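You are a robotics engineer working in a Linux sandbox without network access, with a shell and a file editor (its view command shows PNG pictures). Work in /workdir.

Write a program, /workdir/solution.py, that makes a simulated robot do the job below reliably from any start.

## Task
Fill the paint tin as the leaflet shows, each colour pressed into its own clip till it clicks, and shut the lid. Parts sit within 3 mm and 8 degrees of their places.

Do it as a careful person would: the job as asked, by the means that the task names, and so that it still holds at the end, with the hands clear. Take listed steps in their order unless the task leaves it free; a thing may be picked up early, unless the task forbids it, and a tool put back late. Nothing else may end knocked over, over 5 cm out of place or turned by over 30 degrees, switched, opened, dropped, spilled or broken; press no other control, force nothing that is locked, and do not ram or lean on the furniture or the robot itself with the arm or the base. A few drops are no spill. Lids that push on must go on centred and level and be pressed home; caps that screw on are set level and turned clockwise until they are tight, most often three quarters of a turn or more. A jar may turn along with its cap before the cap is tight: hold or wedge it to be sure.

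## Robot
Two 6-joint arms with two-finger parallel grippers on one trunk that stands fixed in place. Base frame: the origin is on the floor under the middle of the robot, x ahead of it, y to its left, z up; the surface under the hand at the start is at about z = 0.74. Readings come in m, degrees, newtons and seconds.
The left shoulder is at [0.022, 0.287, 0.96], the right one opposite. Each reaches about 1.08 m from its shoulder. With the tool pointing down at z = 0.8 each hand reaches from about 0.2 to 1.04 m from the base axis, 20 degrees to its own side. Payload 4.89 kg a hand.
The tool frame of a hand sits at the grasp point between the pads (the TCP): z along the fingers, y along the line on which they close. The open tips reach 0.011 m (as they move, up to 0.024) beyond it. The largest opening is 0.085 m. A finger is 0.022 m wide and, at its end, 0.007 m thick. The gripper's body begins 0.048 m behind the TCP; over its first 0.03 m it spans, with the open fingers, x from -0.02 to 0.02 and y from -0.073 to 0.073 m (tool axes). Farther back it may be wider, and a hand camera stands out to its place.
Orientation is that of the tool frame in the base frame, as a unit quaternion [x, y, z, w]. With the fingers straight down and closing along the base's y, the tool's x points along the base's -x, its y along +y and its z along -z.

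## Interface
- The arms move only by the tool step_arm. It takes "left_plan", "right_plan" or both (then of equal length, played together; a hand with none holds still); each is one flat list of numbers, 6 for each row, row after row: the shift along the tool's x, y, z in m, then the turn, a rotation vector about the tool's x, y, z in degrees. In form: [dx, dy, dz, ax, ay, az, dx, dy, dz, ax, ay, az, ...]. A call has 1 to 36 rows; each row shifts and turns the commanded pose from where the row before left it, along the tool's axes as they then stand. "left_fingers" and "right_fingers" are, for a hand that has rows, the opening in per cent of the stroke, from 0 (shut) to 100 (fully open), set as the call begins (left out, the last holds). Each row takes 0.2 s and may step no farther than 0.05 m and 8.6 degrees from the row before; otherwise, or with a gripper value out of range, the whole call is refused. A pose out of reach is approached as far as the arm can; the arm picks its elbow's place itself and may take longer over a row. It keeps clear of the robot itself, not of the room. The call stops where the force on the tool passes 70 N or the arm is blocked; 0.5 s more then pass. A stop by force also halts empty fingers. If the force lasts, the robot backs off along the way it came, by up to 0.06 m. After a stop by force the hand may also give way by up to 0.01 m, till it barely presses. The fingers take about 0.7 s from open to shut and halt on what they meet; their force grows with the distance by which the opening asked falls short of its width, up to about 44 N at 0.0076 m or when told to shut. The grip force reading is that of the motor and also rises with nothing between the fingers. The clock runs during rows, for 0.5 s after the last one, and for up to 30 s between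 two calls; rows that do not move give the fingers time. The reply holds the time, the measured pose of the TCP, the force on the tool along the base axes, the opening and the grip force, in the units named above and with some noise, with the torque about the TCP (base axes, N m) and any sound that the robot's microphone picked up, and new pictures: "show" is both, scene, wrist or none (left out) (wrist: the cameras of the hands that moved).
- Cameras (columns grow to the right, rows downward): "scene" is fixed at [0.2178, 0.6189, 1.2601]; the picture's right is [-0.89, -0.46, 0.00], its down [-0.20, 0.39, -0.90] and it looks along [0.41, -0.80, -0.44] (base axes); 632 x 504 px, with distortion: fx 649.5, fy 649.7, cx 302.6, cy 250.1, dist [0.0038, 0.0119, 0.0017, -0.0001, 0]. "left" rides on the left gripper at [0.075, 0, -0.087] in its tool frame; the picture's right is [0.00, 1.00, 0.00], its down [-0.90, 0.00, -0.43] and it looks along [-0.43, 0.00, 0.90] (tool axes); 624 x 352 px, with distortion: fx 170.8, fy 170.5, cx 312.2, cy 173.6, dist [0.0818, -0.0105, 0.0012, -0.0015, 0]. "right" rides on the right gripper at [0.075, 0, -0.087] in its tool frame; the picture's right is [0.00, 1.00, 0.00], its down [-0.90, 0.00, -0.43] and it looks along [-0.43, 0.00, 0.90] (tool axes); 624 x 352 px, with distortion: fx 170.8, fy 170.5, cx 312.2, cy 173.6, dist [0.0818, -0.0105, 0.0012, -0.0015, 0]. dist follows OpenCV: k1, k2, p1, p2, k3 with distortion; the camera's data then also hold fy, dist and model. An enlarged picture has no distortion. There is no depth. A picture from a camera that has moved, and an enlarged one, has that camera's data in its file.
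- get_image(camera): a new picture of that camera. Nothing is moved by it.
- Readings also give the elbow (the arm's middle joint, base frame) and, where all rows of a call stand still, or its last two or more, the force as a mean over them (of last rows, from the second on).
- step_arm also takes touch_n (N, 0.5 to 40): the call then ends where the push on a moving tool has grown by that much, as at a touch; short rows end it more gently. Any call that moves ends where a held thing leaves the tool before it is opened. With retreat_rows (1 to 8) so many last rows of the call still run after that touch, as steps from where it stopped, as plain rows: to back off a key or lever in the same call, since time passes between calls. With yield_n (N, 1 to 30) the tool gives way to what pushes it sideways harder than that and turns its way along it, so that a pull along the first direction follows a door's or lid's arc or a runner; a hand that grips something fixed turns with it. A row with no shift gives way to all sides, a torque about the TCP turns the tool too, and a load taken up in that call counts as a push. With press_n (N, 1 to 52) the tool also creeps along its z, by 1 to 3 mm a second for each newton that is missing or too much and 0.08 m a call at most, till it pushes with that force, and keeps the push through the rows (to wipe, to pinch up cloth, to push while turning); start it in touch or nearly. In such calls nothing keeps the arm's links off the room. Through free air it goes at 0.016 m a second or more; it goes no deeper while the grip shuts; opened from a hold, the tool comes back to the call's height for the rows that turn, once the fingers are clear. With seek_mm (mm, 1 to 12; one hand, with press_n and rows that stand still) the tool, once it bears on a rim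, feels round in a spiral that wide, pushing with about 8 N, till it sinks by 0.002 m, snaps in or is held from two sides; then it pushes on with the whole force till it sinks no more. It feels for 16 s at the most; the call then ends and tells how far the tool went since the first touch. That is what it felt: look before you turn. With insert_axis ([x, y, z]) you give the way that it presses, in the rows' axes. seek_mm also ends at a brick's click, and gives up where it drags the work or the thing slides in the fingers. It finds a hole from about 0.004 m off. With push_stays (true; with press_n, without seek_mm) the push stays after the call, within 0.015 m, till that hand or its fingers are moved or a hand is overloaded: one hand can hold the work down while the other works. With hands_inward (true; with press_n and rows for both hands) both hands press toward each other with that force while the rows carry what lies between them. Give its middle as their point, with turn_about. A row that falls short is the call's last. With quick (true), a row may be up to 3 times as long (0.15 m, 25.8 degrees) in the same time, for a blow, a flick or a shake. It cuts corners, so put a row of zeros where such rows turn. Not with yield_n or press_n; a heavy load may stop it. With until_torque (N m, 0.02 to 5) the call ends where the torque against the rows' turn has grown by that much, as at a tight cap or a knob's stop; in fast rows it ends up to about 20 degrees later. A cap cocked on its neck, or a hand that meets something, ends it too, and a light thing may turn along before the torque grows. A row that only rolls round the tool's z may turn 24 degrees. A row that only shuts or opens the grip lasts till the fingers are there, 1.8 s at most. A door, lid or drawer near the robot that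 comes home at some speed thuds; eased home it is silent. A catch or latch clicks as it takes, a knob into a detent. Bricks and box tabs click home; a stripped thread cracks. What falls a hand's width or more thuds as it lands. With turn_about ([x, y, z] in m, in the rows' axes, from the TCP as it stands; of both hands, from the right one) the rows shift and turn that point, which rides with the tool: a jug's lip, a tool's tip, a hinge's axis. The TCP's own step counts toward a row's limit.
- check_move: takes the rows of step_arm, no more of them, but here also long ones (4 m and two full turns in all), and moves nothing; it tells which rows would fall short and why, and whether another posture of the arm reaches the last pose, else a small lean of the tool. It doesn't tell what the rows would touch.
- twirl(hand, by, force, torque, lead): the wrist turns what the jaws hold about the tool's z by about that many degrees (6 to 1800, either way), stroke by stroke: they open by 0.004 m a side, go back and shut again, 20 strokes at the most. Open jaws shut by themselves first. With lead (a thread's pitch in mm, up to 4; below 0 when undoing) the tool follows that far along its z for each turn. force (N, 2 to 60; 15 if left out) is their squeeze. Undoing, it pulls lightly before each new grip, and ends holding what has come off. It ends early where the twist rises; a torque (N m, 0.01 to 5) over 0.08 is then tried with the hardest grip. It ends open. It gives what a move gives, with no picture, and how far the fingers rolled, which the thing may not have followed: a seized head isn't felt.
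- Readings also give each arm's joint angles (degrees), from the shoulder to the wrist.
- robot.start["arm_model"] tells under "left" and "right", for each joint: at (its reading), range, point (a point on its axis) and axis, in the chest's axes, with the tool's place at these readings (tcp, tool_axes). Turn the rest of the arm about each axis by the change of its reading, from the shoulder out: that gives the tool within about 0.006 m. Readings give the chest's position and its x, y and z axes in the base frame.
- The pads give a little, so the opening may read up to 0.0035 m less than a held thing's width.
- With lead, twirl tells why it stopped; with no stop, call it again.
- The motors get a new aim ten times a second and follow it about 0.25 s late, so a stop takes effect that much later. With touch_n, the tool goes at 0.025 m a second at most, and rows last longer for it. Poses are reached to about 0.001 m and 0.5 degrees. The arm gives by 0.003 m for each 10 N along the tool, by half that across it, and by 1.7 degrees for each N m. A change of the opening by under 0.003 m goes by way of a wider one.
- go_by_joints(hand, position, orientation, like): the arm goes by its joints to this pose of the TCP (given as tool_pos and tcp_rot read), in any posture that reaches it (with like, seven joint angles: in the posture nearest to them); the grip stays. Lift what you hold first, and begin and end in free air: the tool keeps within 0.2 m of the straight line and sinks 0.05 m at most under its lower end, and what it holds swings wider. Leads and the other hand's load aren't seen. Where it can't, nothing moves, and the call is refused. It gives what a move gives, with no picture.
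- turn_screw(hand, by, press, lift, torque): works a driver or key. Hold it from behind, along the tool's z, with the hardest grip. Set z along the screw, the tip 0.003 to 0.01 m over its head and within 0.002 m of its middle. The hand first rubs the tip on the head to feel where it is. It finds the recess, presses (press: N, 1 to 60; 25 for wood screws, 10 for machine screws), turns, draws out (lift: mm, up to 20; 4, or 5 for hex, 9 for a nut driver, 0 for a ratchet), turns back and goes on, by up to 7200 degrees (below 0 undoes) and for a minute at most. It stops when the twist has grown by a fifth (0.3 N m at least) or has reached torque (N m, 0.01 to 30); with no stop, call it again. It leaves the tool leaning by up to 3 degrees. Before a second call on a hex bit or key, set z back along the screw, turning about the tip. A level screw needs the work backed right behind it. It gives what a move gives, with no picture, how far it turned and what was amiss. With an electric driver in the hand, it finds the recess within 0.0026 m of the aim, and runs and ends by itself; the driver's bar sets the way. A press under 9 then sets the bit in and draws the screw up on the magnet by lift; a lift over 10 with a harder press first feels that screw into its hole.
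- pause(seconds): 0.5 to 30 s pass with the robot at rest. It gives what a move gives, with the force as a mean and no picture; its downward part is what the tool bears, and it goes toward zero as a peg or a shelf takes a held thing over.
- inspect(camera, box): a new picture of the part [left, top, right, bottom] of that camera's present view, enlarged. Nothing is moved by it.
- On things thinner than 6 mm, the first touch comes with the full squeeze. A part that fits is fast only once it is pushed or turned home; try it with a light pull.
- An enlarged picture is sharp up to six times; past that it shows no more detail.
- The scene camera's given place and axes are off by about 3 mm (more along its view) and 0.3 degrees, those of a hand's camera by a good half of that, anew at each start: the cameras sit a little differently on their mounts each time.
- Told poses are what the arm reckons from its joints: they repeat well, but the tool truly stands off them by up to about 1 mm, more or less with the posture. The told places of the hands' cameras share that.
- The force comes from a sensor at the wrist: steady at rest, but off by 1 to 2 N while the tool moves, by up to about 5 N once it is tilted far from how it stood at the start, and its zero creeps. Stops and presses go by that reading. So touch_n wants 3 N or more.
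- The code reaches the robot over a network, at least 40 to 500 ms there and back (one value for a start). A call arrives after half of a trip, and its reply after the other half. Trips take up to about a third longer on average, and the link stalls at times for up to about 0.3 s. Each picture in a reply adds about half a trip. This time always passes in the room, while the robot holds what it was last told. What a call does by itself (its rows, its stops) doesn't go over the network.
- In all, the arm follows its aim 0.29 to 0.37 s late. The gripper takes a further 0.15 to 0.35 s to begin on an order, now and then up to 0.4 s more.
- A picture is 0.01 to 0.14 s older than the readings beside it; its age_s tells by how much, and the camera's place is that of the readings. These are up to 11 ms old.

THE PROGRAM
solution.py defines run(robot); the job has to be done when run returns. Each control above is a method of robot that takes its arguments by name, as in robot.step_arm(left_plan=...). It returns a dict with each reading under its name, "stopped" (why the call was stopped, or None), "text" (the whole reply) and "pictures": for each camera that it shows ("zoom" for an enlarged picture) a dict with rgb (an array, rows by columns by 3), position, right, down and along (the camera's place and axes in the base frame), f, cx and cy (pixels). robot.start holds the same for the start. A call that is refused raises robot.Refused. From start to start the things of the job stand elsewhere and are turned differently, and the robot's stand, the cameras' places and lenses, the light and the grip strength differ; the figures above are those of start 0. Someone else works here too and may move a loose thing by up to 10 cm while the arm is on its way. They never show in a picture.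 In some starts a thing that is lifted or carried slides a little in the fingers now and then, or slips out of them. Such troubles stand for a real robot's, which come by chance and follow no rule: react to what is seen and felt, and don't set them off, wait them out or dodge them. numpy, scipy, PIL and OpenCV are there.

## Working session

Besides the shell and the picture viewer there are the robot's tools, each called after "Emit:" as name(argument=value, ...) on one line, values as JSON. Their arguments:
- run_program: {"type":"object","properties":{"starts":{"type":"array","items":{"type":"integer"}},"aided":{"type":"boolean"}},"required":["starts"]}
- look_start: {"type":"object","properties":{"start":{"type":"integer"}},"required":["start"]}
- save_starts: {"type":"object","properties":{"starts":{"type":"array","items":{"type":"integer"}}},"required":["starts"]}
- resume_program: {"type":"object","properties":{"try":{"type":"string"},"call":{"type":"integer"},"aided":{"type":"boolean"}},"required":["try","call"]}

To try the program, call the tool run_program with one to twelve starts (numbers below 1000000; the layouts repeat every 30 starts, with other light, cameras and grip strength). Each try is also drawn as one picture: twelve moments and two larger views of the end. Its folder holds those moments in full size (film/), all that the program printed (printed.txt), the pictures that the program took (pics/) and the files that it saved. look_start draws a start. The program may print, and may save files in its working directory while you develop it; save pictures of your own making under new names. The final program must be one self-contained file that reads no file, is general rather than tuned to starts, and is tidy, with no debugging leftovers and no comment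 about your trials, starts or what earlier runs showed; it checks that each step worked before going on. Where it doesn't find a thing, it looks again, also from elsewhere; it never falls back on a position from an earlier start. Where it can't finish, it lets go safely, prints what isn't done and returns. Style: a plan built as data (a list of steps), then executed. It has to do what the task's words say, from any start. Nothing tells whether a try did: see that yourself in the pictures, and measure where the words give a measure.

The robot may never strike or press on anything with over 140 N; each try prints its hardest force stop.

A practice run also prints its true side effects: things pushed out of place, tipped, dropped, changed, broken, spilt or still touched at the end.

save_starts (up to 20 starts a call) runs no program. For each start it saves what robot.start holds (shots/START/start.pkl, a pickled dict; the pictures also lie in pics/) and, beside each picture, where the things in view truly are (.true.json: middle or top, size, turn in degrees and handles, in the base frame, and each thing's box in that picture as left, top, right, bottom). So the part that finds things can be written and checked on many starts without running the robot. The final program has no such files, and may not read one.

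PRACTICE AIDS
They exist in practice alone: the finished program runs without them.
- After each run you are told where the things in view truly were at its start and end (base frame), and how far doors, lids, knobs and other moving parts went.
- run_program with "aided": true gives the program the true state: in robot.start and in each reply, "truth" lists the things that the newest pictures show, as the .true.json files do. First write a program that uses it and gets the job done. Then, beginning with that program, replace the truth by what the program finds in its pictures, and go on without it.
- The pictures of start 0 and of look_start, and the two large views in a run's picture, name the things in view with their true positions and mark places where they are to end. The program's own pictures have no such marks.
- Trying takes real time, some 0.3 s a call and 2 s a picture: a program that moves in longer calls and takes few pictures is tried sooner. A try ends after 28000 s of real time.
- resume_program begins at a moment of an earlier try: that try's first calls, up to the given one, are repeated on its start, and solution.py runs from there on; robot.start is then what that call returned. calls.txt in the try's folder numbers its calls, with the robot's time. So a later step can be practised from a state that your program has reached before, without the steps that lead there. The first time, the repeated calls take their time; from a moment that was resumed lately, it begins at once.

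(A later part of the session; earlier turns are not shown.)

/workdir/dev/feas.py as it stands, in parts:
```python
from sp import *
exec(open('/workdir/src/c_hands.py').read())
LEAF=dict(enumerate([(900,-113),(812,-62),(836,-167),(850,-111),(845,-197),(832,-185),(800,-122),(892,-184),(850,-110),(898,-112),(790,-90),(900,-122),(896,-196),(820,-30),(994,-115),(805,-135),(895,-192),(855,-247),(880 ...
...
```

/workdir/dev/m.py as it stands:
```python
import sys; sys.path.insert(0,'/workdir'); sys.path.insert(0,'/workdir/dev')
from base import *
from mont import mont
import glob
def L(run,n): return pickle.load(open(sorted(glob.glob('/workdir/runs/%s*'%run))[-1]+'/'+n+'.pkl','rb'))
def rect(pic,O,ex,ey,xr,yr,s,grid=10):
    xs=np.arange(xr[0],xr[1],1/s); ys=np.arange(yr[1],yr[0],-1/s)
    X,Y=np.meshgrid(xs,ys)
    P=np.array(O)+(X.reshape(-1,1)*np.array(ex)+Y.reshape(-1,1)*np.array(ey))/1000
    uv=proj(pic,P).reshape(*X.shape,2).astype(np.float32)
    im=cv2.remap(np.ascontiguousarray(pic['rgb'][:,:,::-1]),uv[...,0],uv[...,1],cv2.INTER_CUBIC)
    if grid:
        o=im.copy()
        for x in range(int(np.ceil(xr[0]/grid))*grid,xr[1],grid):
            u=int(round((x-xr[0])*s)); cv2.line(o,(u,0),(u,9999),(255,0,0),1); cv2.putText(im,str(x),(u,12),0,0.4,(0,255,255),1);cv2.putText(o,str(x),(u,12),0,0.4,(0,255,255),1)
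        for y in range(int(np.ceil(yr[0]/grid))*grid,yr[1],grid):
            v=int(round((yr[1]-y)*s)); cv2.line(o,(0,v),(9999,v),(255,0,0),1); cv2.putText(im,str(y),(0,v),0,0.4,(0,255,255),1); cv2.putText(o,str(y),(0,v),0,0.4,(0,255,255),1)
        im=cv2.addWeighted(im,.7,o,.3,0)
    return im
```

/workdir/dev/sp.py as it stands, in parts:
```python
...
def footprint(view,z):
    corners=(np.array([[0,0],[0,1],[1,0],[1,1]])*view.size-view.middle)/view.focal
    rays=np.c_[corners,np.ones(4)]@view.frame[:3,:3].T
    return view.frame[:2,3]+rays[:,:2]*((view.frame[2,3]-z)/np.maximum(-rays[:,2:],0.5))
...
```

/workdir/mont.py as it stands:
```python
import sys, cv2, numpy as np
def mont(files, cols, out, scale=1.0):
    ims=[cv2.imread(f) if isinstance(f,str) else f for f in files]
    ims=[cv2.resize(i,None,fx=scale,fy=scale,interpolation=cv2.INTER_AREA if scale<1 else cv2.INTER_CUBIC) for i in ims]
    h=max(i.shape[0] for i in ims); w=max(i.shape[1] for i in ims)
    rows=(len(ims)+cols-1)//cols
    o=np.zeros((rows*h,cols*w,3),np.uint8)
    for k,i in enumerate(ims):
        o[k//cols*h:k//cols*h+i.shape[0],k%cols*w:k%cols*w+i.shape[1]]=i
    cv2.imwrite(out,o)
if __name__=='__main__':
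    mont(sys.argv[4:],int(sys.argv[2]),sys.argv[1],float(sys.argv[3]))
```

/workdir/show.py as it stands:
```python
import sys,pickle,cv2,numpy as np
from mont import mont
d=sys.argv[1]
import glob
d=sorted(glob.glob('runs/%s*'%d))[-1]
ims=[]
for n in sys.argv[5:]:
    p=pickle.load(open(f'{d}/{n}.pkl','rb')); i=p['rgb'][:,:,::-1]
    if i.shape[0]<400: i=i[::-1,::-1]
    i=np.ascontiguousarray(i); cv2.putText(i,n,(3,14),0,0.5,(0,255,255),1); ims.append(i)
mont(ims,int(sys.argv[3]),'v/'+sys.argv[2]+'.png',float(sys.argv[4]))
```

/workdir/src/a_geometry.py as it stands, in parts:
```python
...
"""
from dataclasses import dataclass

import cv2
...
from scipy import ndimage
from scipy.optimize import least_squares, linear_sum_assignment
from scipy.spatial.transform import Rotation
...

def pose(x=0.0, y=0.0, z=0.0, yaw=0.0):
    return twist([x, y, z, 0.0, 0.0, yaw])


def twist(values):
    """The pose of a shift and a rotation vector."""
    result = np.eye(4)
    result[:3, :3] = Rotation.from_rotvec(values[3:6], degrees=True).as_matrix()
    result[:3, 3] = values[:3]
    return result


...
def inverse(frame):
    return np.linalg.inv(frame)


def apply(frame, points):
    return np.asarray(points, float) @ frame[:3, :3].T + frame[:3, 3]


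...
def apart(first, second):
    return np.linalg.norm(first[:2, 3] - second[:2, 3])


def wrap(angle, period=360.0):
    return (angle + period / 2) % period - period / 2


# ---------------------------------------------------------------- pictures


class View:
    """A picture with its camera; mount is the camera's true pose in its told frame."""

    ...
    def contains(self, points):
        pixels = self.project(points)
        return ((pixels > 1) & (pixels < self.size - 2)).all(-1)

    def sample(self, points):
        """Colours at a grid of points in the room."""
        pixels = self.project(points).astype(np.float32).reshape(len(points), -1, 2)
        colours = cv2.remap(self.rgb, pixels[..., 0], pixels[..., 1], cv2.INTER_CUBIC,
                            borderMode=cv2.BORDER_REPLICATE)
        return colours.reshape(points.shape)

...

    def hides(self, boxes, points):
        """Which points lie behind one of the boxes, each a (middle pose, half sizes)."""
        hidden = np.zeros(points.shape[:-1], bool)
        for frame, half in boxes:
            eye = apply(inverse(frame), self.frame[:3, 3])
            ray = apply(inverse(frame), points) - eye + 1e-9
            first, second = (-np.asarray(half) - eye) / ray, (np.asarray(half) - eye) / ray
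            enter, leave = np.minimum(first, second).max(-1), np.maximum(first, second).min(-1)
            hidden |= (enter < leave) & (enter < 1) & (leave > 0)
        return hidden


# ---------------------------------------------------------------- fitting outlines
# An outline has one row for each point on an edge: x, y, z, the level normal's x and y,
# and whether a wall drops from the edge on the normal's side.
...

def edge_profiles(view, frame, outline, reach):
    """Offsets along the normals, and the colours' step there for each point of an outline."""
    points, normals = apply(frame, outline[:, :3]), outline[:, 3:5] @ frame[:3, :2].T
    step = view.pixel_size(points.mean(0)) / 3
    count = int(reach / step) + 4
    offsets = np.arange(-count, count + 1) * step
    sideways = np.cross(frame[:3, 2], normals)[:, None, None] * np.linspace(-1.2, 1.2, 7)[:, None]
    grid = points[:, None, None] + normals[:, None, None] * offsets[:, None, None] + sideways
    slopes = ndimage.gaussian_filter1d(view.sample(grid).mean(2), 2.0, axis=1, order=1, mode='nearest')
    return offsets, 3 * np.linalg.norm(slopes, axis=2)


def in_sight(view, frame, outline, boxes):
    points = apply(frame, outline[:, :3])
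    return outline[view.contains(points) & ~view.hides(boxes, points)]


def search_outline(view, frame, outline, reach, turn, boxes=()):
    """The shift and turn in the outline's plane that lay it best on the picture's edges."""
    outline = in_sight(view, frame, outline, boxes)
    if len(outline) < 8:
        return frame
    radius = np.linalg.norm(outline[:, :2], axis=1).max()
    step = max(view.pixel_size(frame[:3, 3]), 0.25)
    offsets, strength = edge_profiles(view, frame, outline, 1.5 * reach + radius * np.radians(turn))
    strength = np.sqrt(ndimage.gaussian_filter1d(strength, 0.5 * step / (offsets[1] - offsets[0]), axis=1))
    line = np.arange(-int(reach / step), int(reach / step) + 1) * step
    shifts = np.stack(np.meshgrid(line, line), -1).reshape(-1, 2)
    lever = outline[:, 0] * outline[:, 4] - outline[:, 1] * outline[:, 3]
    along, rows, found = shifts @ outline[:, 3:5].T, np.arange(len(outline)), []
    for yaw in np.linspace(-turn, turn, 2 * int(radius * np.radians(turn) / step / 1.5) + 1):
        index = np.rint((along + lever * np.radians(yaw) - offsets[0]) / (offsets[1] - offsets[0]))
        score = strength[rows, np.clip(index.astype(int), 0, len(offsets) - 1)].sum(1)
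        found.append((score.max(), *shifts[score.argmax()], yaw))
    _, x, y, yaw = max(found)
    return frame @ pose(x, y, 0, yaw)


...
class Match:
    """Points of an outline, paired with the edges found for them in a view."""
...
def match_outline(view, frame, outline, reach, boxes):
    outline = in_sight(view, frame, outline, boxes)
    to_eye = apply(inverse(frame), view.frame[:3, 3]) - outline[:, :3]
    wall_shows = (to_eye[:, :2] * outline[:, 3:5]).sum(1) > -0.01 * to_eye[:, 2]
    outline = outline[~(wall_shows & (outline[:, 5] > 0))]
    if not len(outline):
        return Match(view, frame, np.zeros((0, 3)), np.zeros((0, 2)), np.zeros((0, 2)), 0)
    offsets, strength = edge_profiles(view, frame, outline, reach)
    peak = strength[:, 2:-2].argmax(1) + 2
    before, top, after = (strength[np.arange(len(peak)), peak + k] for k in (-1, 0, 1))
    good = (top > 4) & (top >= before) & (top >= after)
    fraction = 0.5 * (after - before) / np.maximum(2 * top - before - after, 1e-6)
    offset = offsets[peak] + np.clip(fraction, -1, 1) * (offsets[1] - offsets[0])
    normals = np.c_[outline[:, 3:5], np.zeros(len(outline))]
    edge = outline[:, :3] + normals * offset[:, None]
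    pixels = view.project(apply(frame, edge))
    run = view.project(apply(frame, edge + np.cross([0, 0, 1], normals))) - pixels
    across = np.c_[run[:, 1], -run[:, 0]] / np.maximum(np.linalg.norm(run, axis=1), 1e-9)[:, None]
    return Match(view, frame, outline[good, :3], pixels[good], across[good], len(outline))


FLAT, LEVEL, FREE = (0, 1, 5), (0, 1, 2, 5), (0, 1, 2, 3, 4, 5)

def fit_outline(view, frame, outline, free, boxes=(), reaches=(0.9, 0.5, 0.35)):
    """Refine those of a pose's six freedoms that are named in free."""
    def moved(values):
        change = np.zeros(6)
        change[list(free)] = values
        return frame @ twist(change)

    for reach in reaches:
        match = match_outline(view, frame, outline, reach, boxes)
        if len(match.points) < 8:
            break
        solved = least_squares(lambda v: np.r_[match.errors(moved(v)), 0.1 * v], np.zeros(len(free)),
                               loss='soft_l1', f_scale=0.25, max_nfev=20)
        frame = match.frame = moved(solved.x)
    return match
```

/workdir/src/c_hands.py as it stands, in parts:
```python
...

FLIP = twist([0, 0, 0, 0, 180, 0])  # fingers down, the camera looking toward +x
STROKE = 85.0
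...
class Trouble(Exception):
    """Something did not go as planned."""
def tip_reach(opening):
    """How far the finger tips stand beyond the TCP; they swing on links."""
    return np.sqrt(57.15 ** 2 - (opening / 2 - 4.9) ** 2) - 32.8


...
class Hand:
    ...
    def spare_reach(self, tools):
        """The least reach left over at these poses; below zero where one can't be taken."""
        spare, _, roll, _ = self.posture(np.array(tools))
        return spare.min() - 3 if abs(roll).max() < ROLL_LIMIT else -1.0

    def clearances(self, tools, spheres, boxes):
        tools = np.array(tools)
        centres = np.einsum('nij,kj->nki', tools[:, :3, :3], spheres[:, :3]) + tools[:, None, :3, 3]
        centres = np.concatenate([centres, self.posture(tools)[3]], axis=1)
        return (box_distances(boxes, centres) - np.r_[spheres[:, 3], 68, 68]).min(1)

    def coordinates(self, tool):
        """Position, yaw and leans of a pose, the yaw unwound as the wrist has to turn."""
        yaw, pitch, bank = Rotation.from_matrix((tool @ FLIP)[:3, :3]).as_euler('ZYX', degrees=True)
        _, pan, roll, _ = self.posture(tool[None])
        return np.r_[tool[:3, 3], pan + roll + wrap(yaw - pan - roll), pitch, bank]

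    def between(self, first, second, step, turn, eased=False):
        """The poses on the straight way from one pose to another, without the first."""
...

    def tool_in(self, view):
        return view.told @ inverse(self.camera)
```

View /workdir/v/a.png

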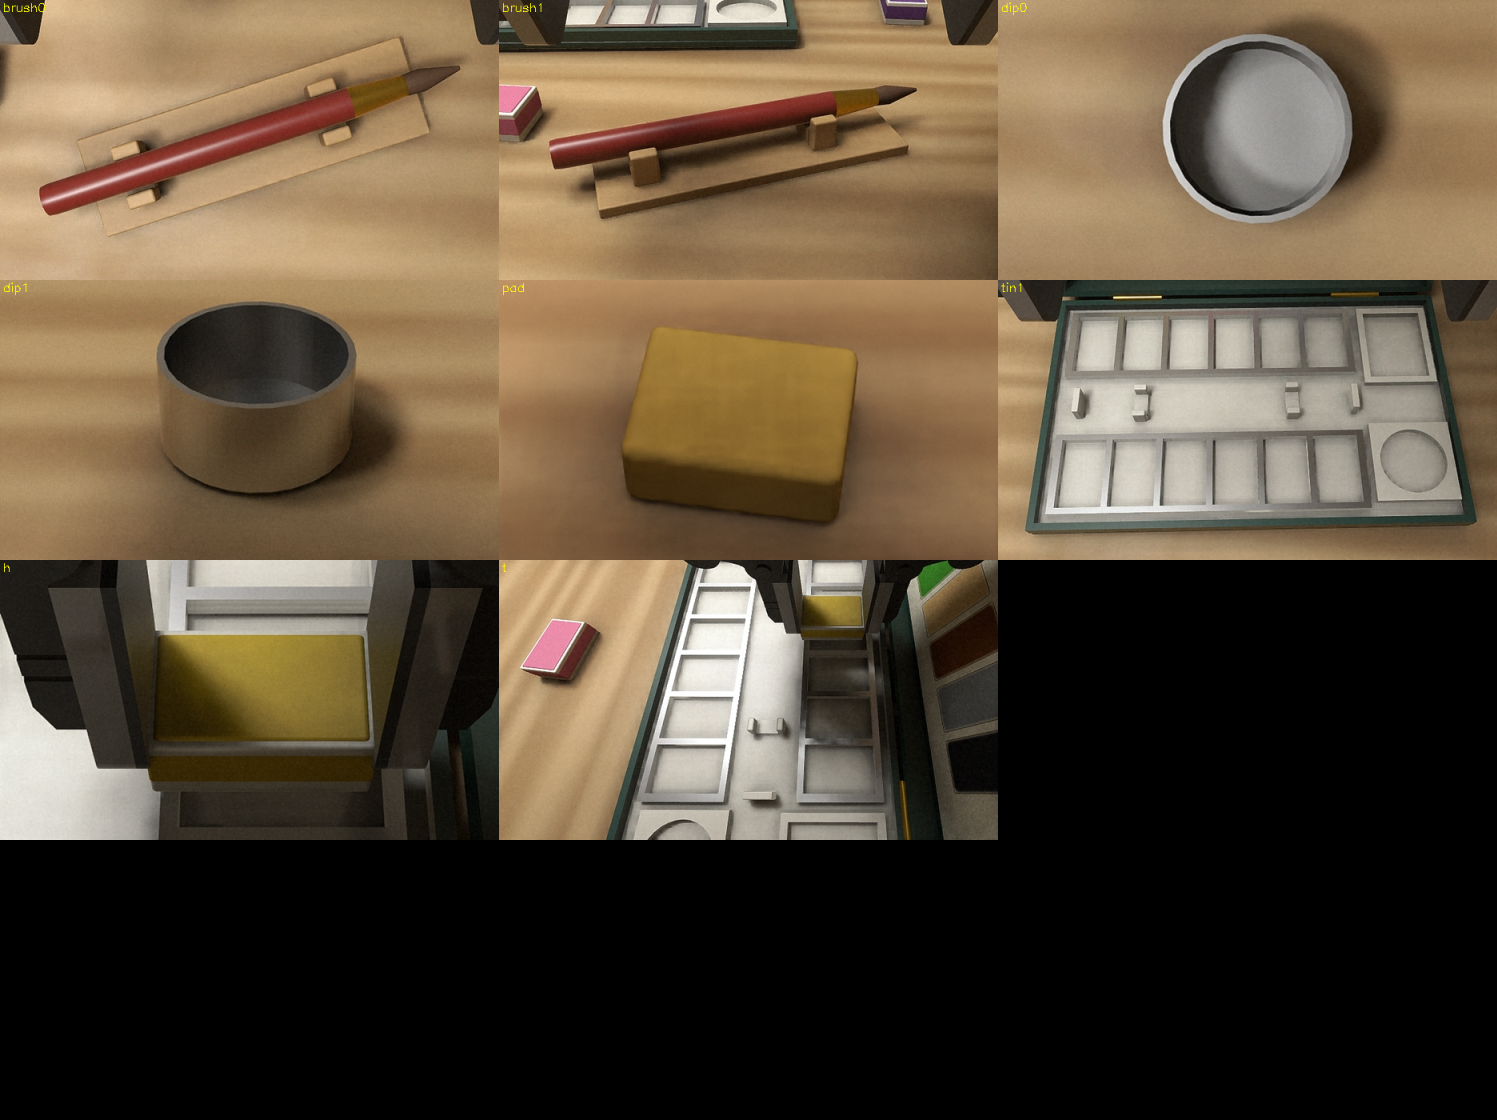

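```bash
cd /workdir && python - <<'EOF'
s=open('src/a_geometry.py').read()
s=s.replace("from dataclasses import dataclass\n","import heapq\nfrom dataclasses import dataclass\nfrom itertools import product\n")
s=s.replace("from scipy.optimize import least_squares, linear_sum_assignment","from scipy.optimize import least_squares")
s=s.replace('''def pose(x=0.0, y=0.0, z=0.0, yaw=0.0):
    return twist([x, y, z, 0.0, 0.0, yaw])
''','''def pose(x=0.0, y=0.0, z=0.0, yaw=0.0):
    c, s = np.cos(np.radians(yaw)), np.sin(np.radians(yaw))
    return np.array([[c, -s, 0, x], [s, c, 0, y], [0, 0, 1, z], [0, 0, 0, 1]])


def tilt(about_x=0.0, about_y=0.0):
    return twist([0, 0, 0, about_x, about_y, 0])
''')
s=s.replace('''    return (angle + period / 2) % period - period / 2
''','''    return (angle + period / 2) % period - period / 2


def grid(xs, ys, z):
    """Points at one height, with x along the columns and y along the rows."""
    x, y = np.meshgrid(xs, ys)
    return np.stack([x, y, np.full(x.shape, z)], -1).astype(float)
''')
a=s.index("# An outline has one row"); b=s.index("def edge_profiles")
s=s[:a]+'''# An outline has one row for each point on an edge: x, y, z, the level normal's x and y, when
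# the edge counts, and the radius with which it is rounded.

ALWAYS, TOP, FOOT = 0, 1, -1  # a wall's top counts where the wall is hidden, its foot where it shows


def rectangle(x, y, z, half_x, half_y, side=1, counts=TOP, rounding=0.0, spacing=5.0):
    rows = []
    for sign in (-1, 1):
        for t in np.linspace(-1, 1, int(2 * half_y / spacing) + 1) * (half_y - 2.3):
            rows.append([x + sign * half_x, y + t, z, side * sign, 0, counts, rounding])
        for t in np.linspace(-1, 1, int(2 * half_x / spacing) + 1) * (half_x - 2.3):
            rows.append([x + t, y + sign * half_y, z, 0, side * sign, counts, rounding])
    return np.array(rows, float)


def circle(x, y, z, radius, side=1, counts=TOP):
    angles = np.linspace(0, 2 * np.pi, 32, endpoint=False)
    return np.array([[x + radius * c, y + radius * s, z, side * c, side * s, counts, 0]
                     for c, s in zip(np.cos(angles), np.sin(angles))], float)


'''+s[b:]
a=s.index("def in_sight"); b=s.index("def search_outline")
s=s[:a]+'''def in_sight(view, frame, outline, boxes):
    """The rows of an outline that show in a view, rounded edges moved out to their contour."""
    to_eye = apply(inverse(frame), view.frame[:3, 3]) - outline[:, :3]
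    slant = np.arctan2((to_eye[:, :2] * outline[:, 3:5]).sum(1), to_eye[:, 2])[:, None]
    bulge = outline[:, 6:] * np.c_[outline[:, 3:5] * np.cos(slant), -np.sin(slant)]
    outline = np.c_[outline[:, :3] + bulge, outline[:, 3:]][slant[:, 0] * outline[:, 5] <= 0]
    points = apply(frame, outline[:, :3])
    return outline[view.contains(points) & ~view.hides(boxes, points)]


'''+s[b:]
s=s.replace('''    to_eye = apply(inverse(frame), view.frame[:3, 3]) - outline[:, :3]
    wall_shows = (to_eye[:, :2] * outline[:, 3:5]).sum(1) > -0.01 * to_eye[:, 2]
    outline = outline[~(wall_shows & (outline[:, 5] > 0))]
''','')
s=s.replace("reaches=(0.9, 0.5, 0.35)","reaches=(0.55, 0.45, 0.35)")
s=s.replace('''    def hides(self, boxes, points):''','''    def footprint(self, z):
        """Where the corners of an enlarged picture lie on a level plane."""
        corners = (np.array([[0, 0], [0, 1], [1, 0], [1, 1]]) * self.size - self.middle) / self.focal
        rays = np.c_[corners, np.ones(4)] @ self.frame[:3, :3].T
        return self.frame[:2, 3] + rays[:, :2] * (self.frame[2, 3] - z) / np.maximum(-rays[:, 2:], 0.7)

    def hides(self, boxes, points):''')
s+='''

# ---------------------------------------------------------------- spotting things


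@dataclass
class Pattern:
    """A thing's look from above: pairs of patches (x, y, width, length), the first richer in a tint."""
    height: float
    tint: object
    pairs: list
    step: float
    yaws: range
    least: float


def balance(*weights):
    return lambda rgb: np.log(np.maximum(rgb, 0) + 8) @ np.float32(weights)


def yellowness(rgb):
    return np.log(np.maximum(rgb @ np.float32([1, 1, -2]), 0) + 30)


def strips(half_x, half_y, offsets, width, trim):
    """A pair of strips along each side of a rectangle, at two offsets outward."""
    return ([[(sign * (half_x + out), 0, width, 2 * (half_y - trim)) for out in offsets] for sign in (-1, 1)]
            + [[(0, sign * (half_y + out), 2 * (half_x - trim), width) for out in offsets] for sign in (-1, 1)])


def weakest_contrast(image, pattern):
    means = {}

    def patch(x, y, *size):
        if size not in means:
            counts = [int(length / pattern.step) | 1 for length in size]
            means[size] = cv2.sepFilter2D(image, -1, *(np.full(count, 1 / count) for count in counts))
        return np.roll(means[size], (-round(y / pattern.step), -round(x / pattern.step)), (0, 1))

    weakest = np.full_like(image, np.inf)
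    for rich, poor in pattern.pairs:
        np.minimum(weakest, patch(*rich) - patch(*poor), out=weakest)
    return weakest


def spot(view, pattern, level, boxes):
    """Rough poses, the likeliest first, of what looks like the pattern and stands at that level."""
    corners = view.footprint(level + pattern.height)
    middle = (corners.max(0) + corners.min(0)) / 2
    count = int(np.linalg.norm(corners - middle, axis=1).max() / pattern.step)
    line = np.arange(-count, count + 1) * pattern.step
    points = grid(middle[0] + line, middle[1] + line, level + pattern.height)
    shown = view.contains(points)
    shown[shown] = ~view.hides(boxes, points[shown])
    tint = np.where(shown, pattern.tint(view.sample(points)), np.nan).astype(np.float32)
    found, poses = [], []
    for yaw in pattern.yaws:
        turn = cv2.getRotationMatrix2D((count, count), yaw, 1)
        score = weakest_contrast(cv2.warpAffine(tint, turn, tint.shape, borderValue=np.nan), pattern)
        score = np.fmax(score, 0)
        peaks = np.argwhere((score > pattern.least) & (score == cv2.dilate(score, np.ones((7, 7)))))
        found += [(score[row, column], yaw, line[column], line[row]) for row, column in peaks]
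    for _, yaw, x, y in sorted(found, reverse=True):
        frame = pose(*middle, level, yaw) @ pose(x, y)
        if all(apart(frame, other) > 17 for other in poses):
            poses.append(frame)
    return poses


def straight_border(views, frame, boxes):
    """The first line across a frame's x where the wood gives way to something greyer.

    Gives its x, places along it, and for each: 1 where it shows, -1 where not, 0 where hidden.
    """
    xs, ys = np.arange(0, 400, 2), np.arange(-560, 560, 4)
    points = apply(frame, grid(xs, ys, 0))
    jump = np.full((len(ys), len(xs) - 4), np.nan)
    for view in views:
        grey = np.where(view.contains(points) & ~view.hides(boxes, points),
                        cv2.blur(balance(-1, 0, 1)(view.sample(points)), (1, 3)), np.nan)
        jump = np.fmax(jump, grey[:, 4:] - grey[:, :-4])
    votes = np.sign(np.nan_to_num(jump - 0.2))
    lengths = 4 * ndimage.binary_opening(votes > 0, np.ones((10, 1))).sum(0)
    if lengths.max() < 80:
        return None
    first = np.argmax(lengths >= 80)
    best = first + lengths[first:first + 4].argmax()
    return xs[best + 2], ys, votes[:, best]
'''
open('src/a_geometry.py','w').write(s)
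EOF
cat > src/b_things.py <<'EOF'


# ---------------------------------------------------------------- the things

TABLE = 740.0
FLOOR = 5.5  # of the tray, over the table
POCKET_DEPTH = 3.5
LID_OPEN = 112.0
LID_LENGTH = 117.5
SHUT_HEIGHT = 24.0
HINGE = pose(0, 59.5, 10.5)
LEAFLET_WIDTH = 428

CLIPS = [(-74 + 22.4 * column, y) for y in (33, -33) for column in range(6)]
COLOURS = {  # in the order of the clips; a block's face against its white rim
    'yellow': (0.98, 0.82, 0.22), 'orange': (1.00, 0.53, 0.20), 'red': (0.80, 0.20, 0.20),
    'pink': (1.00, 0.56, 0.73), 'purple': (0.57, 0.33, 0.72), 'blue': (0.23, 0.32, 0.77),
    'teal': (0.25, 0.72, 0.75), 'green': (0.26, 0.60, 0.26), 'tan': (0.95, 0.78, 0.56),
    'brown': (0.47, 0.29, 0.21), 'grey': (0.62, 0.62, 0.64), 'black': (0.22, 0.22, 0.23),
}


@dataclass(eq=False)
class Kind:
    """A kind of thing, in a frame on its underside with the axes that it has in the tin."""
    half: tuple
    pattern: Pattern
    outline: np.ndarray
    middle_x: float = 0.0
    turns: tuple = (0, 180)  # those that leave it the same
    grip_yaws: tuple = (0, 90, 180, 270)
    grip_point: tuple = (0, 0, 7)  # of the finger tips
    squeeze: float = 12.0
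    levels: tuple = (0.0,)  # at which it may lie over the table

    def box(self, frame):
        return frame @ pose(self.middle_x, 0, self.half[2]), np.array(self.half)

    def corners(self, frame, margin):
        middle, half = self.box(frame)
        return apply(middle, np.array(list(product((-1, 1), repeat=3))) * (half + [margin, margin, 0]))


def tray_outline():
    top = FLOOR + POCKET_DEPTH
    return np.vstack([rectangle(0, 0, 10, 94, 58), rectangle(0, 0, 10, 91, 55, side=-1),
                      *(rectangle(x, y, top, 9.8, 15.3, side=-1, spacing=7) for x, y in CLIPS),
                      *(rectangle(-18, y, top, 69, 18.1, spacing=7) for y in (33, -33)),
                      rectangle(72, 30, top, 14, 18, side=-1), rectangle(72, 30, top, 17, 21),
                      rectangle(72, -30, top, 18, 18), circle(72, -30, top, 14.6, side=-1)])


def brush_outline():
    """About the middle of the red handle, with ferrule and hair toward +x."""
    xs = np.r_[np.arange(-41, 43, 4), np.arange(47, 72, 2)]
    radii = np.interp(xs, [44.5, 60.5, 64, 75.5], [4.5, 2.8, 3.1, 0.6])
    sides = [[x, 0, 4.5, 0, side, ALWAYS, radius] for x, radius in zip(xs, radii) for side in (-1, 1)]
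    ends = [[x, y, z, np.sign(x), 0, counts, 0] for y in (-1, 0, 1)
            for x, z, counts in ((44.5, 8.8, ALWAYS), (-44.5, 8.8, TOP), (-44.5, 0.2, FOOT))]
    return np.array(sides + ends, float)


TIN = Kind((94, 58, 5), Pattern(10, balance(0, 0, 1), strips(91, 55, (-4, 4), 8, 5), 2.0, range(0, 180, 3), 0.08),
           tray_outline(), turns=(0,))
BLOCK = Kind((9.5, 15, 6),
             Pattern(11.8, balance(0, 0.3, 0.7), strips(8.9, 14.4, (0, -2.4), 0, 2) + strips(8.9, 14.4, (0, 2.4), 0, 2),
                     0.8, range(0, 180, 6), 0.07),
             rectangle(0, 0, 11.8, 8.45, 13.95, counts=ALWAYS, spacing=1.5))
PAD = Kind((13, 17, 7), Pattern(13.5, yellowness, strips(12.5, 16.5, (-2, 2), 2, 3), 1.0, range(0, 180, 6), 0.12),
           np.vstack([rectangle(0, 0, z, 11.5, 15.5, counts=counts, rounding=1.5, spacing=2)
                      for z, counts in ((12.5, TOP), (1.5, FOOT))]), squeeze=3.5)
DIPPER = Kind((14, 14, 7.5), Pattern(12, balance(-1, 0, 1), strips(14, 14, (-4, 8), 4, 7), 1.5, range(0, 90, 45), 0.08),
              np.vstack([circle(0, 0, 15, radius, counts=ALWAYS) for radius in (12.8, 14)]),
              turns=tuple(range(0, 360, 30)), grip_yaws=tuple(range(0, 360, 30)))
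BRUSH = Kind((60, 4.5, 4.5),
             Pattern(4.5, balance(1, -1, 0),
                     [[(x, 0, 20, 5), (x, y, 20, 3)] for x in (-33, -11, 11, 33) for y in (-9, 9)]
                     + [[(39 * end, 0, 10, 5), (50 * end, 0, 10, 5)] for end in (-1, 1)], 1.5, range(0, 180, 3), 0.12),
             brush_outline(), middle_x=15.5, turns=(0,), grip_yaws=(0, 180), grip_point=(10, 0, 1.5),
             levels=(9.9, 0.0))


@dataclass(eq=False)
class Part:
    name: str
    kind: Kind
    seat: np.ndarray  # in the tin's frame
    frame: np.ndarray = None  # where it lies loose, if that is known
    seated: bool = False


def list_parts():
    parts = [Part(name, BLOCK, pose(x, y, FLOOR)) for name, (x, y) in zip(COLOURS, CLIPS)]
    parts += [Part('dipper', DIPPER, pose(72, -30, FLOOR)), Part('pad', PAD, pose(72, 30, FLOOR)),
              Part('brush', BRUSH, pose(-30.5, 0, FLOOR + 1.5))]
    return {part.name: part for part in parts}


def lid_frame(tin, angle):
    """Under the middle of the lid, with the tin's axes when the lid is shut."""
    return tin @ HINGE @ tilt(-angle) @ pose(y=-HINGE[1, 3])


def measure(view, kind, guess, boxes, reach=5.0, turn=8.0, free=FLAT):
    """Fit a thing's outline near a guess of its pose."""
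    if kind is DIPPER:
        turn, free = 0, free[:-1]
    guess = search_outline(view, guess, kind.outline, reach, turn, boxes)
    guess = search_outline(view, guess, kind.outline, min(reach, 4), turn / 3, boxes)
    return fit_outline(view, guess, kind.outline, free, boxes)


def measure_either_way(view, kind, guess, boxes, reach=6.0):
    """The same, for a guess that may be the wrong way round."""
    ways = (0,) if 180 in kind.turns else (0, 180)
    return max((measure(view, kind, guess @ pose(yaw=way), boxes, reach) for way in ways), key=Match.share)


def face_colour(view, frame, boxes):
    """A block's colour against the rim beside it, so that light and shade cancel."""
    face, rim = (apply(frame, BLOCK.outline[:, :3] + out * np.c_[BLOCK.outline[:, 3:5], BLOCK.outline[:, 6]])
                 for out in (-1.8, 0.5))
    shown = ~view.hides(boxes, rim)
    return np.median((view.sample(face) / np.maximum(view.sample(rim), 1))[shown], axis=0)


def colour_name(colour):
    return min(COLOURS, key=lambda name: np.linalg.norm(colour - COLOURS[name]))
EOF
python - <<'EOF'
s=open('/workdir/src/c_hands.py').read()
s=s.replace("FLIP = twist([0, 0, 0, 0, 180, 0])","FLIP = tilt(about_y=180)")
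s=s.replace('''    def tool_in(self, view):
        return view.told @ inverse(self.camera)
''','''    def finger_boxes(self):
        """What the gripper hides from its own camera."""
        pad, tip = self.opening / 2, tip_reach(self.opening)
        pieces = [(pad + 4.2, tip - 19, (11.5, 4, 20)), (pad + 10, tip - 22, (9, 6, 18)),
                  (pad + 18, tip - 65, (18, 22, 26)), (20, -110, (30, 20, 40))]
        return [(self.tool @ pose(0, side * y, z), np.array(half)) for y, z, half in pieces for side in (-1, 1)]

    def route(self, goal, spheres, boxes, detours, climb_cost):
        """The cheapest free way to a pose, as a list of poses, by way of any of the detours."""
        nodes = [self.aim, goal] + [node for node in detours if self.spare_reach([node]) > 0]
        room = self.clearances(nodes, spheres, boxes)
        places = np.array([self.coordinates(node) for node in nodes])
        lengths = np.linalg.norm((places[:, None] - places) * [1, 1, 1, 0.7, 2, 2], axis=2)
        heights = places[:, 2] - places[:, 2].min()
        costs = 40 + lengths * (1 + climb_cost * (heights[:, None] + heights) / 200)

        def free(first, second):
            tools = self.between(nodes[first], nodes[second], 9.0, 5.0)
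            margin = min(8.0, room[0] - 1 if first == 0 else 8.0, room[1] - 1 if second == 1 else 8.0)
            return self.spare_reach(tools) > -0.9 and self.clearances(tools, spheres, boxes).min() > margin

        queue, reached = [(0.0, 0.0, [0])], set(np.flatnonzero(room[2:] < 8) + 2)
        while queue:
            _, cost, path = heapq.heappop(queue)
            if path[-1] in reached or (len(path) > 1 and not free(*path[-2:])):
                continue
            if path[-1] == 1:
                return [nodes[index] for index in path[1:]]
            reached.add(path[-1])
            for index in set(range(len(nodes))) - reached:
                further = cost + costs[path[-1], index]
                heapq.heappush(queue, (further + lengths[index, 1], further, path + [index]))
        raise Trouble(f'the {self.name} hand finds no free way')
''')
open('/workdir/src/c_hands.py','w').write(s)
EOF
cat dev/e3.py | head -50; grep -h "stopped\|touch" runs/007_start0/printed.txt | head -5 | cut -c1-300
```

```text
def run(robot):
    b=B(robot); h='right'
    b.move('left',[0.3,0.3,1.2],ori(0))
    tin=pose(663,-186,TABLE,89)
    def lidpt(a,u,w): a=np.radians(a); return np.array([0,59.5-u*np.cos(a)+w*np.sin(a),10.5+u*np.sin(a)+w*np.cos(a)])
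    def at(p): return tin@pose(*(p+[0,11,24]),-90)@FLIP
    go(b,at(lidpt(0,100,25)));
    go(b,at(lidpt(0,100,0)),step=.001,touch_n=4,tag='touch')
    for k in range(5): go(b,raised(C(b,h),-2),step=.001,still=1,tag='push')
    go(b,at(lidpt(0,100,80))); b.zoom('scene',apply(tin,[0,0,10])/1000,[.07,.1,.02],'l0'); b.zoom(h,apply(tin,[0,0,10])/1000,[.07,.1,.02],'lw')
```

```bash
cd /workdir && python - <<'EOF'
import sys; sys.path.insert(0,'dev')
from m import *
p=L('007','h'); print({k:v for k,v in p.items() if k!='rgb'})
EOF
python show.py 004 a 2 1.0 grip19 gripside tin3 tin5
```

```text
{'position': array([ 0.7966, -0.1306,  0.8753]), 'right': array([-0.9993, -0.0374,  0.0076]), 'down': array([-0.0305,  0.9011,  0.4325]), 'along': array([-0.023 ,  0.432 , -0.9016]), 'f': 1230.0, 'cx': 309.7, 'cy': -31.5, 'age_s': 0.052, 'st': {'stopped': None, 'time': 295.0, 'left_tool_pos': [0.5506, 0.5997, 1.1006], 'left_tcp_rot': [-0.001, 1.0, 0.0, 0.0], 'left_force': [0.5, 0.1, -0.8], 'left_ft_torque': [-0.03, 0.06, -0.01], 'left_opening': 0.0851, 'left_finger_force': 0.0, 'left_joint angles': [-35.0, 2.1, 0.0, 94.1, 96.1, 90.0, -34.9], 'left_elbow': [0.0771, 0.4228, 1.385], 'right_tool_pos': [0.7932, -0.0553, 0.7881], 'right_tcp_rot': [0.72, -0.694, -0.003, 0.002], 'right_force': [-0.3, 0.6, -0.7], 'right_ft_torque': [-0.1, -0.04, 0.0], 'right_opening': 0.03, 'right_finger_force': 44.0, 'right_joint angles': [17.0, 56.4, 0.0, 58.5, 114.5, 89.8, -75.1], 'right_elbow': [0.3961, -0.31, 1.1948], 'chest position': [-0.0001, -0.0, 0.96], 'chest axes': [[1.0, 0.0, 0.0], [0.0, 1.0, 0.0], [0.0, 0.0, 1.0]], '7.20 times; it has an f, cx and cy of its own': '', 'arm_model': {'left': {'at': [15.87, 7.31, 0.0, 93.54, 100.84, 89.99, 15.9], 'range': [[-170.0, 170.0], [-95.0, 112.0], [0.0, 0.0],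 [2.0, 164.0], [-66.0, 273.0], [-170.0, 170.0], [-175.0, 175.0]], 'point': [[0.06, 0.42, 0.0], [0.0223, 0.2873, 0.0], [0.0223, 0.2873, 0.0], [0.1101, 0.3985, 0.4216], [0.4804, 0.2932, 0.3478], [0.4457, 0.1711, 0.3478], [0.5419, 0.1437, 0.2478]], 'axis': [[0.0, 0.0, -1.0], [0.2734, 0.9619, 0.0], [0.0, 0.0, 0.0], [0.2734, 0.9619, 0.0], [-0.2734, -0.9619, 0.0], [0.9619, -0.2734, -0.0001], [0.0001, 0.0002, 1.0]], 'slides': [False, False, False, False, False, False, False], 'tcp': [0.5418, 0.1437, 0.1057], 'tool_axes': [[-1.0, -0.0005, 0.0001], [-0.0005, 1.0, -0.0002], [-0.0001, -0.0002, -1.0]]}, 'right': {'at': [-12.65, -8.8, 0.0, 118.56, 109.76, 90.01, -12.68], 'range': [[-170.0, 170.0], [-95.0, 112.0], [0.0, 0.0], [2.0, 164.0], [-66.0, 273.0], [-170.0, 170.0], [-175.0, 175.0]], 'point': [[0.06, -0.42, 0.0], [0.0902, -0.2854, 0.0], [0.0902, -0.2854, 0.0], [-0.0019, -0.3989, 0.42], [0.358, -0.4797, 0.2875], [0.3859, -0.3558, 0.2875], [0.4834, -0.3777, 0.1875]], 'axis': [[0.0, 0.0, 1.0], [0.219, 0.9757, 0.0], [0.0, 0.0, 0.0], [0.219, 0.9757, 0.0], [-0.219, -0.9757, 0.0], [-0.9757, 0.219, -0.0002], [0.0001, -0.0002, -1.0]], 'slides': [False, False, False, False, False, False, False], 'tcp': [0.4835, -0.3778, 0.0455], 'tool_axes': [[-1.0, -0.0004, -0.0001], [-0.0004, 1.0, -0.0002], [0.0001, -0.0002, -1.0]]}}, 'left_mean force': [0.39, -0.07, -0.88], 'right_mean force': [-0.33, 0.78, -0.65], "right joints allow a turn about the tool's z of": [250.0, -100.0], 'stopped in row 7 (right hand)': "the force on the tool changed by as much as was asked; the commanded pose now lies on the row's line, as far along as the tool got", 'stopped in row 12 (right hand)': "the force on the tool changed by as much as was asked; the commanded pose now lies on the row's line, as far along as the tool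 got", 'stopped in row 11 (right hand)': "the force on the tool changed by as much as was asked; the commanded pose now lies on the row's line, as far along as the tool got", 'stopped in row 10 (right hand)': "the force on the tool changed by as much as was asked; the commanded pose now lies on the row's line, as far along as the tool got"}}
```

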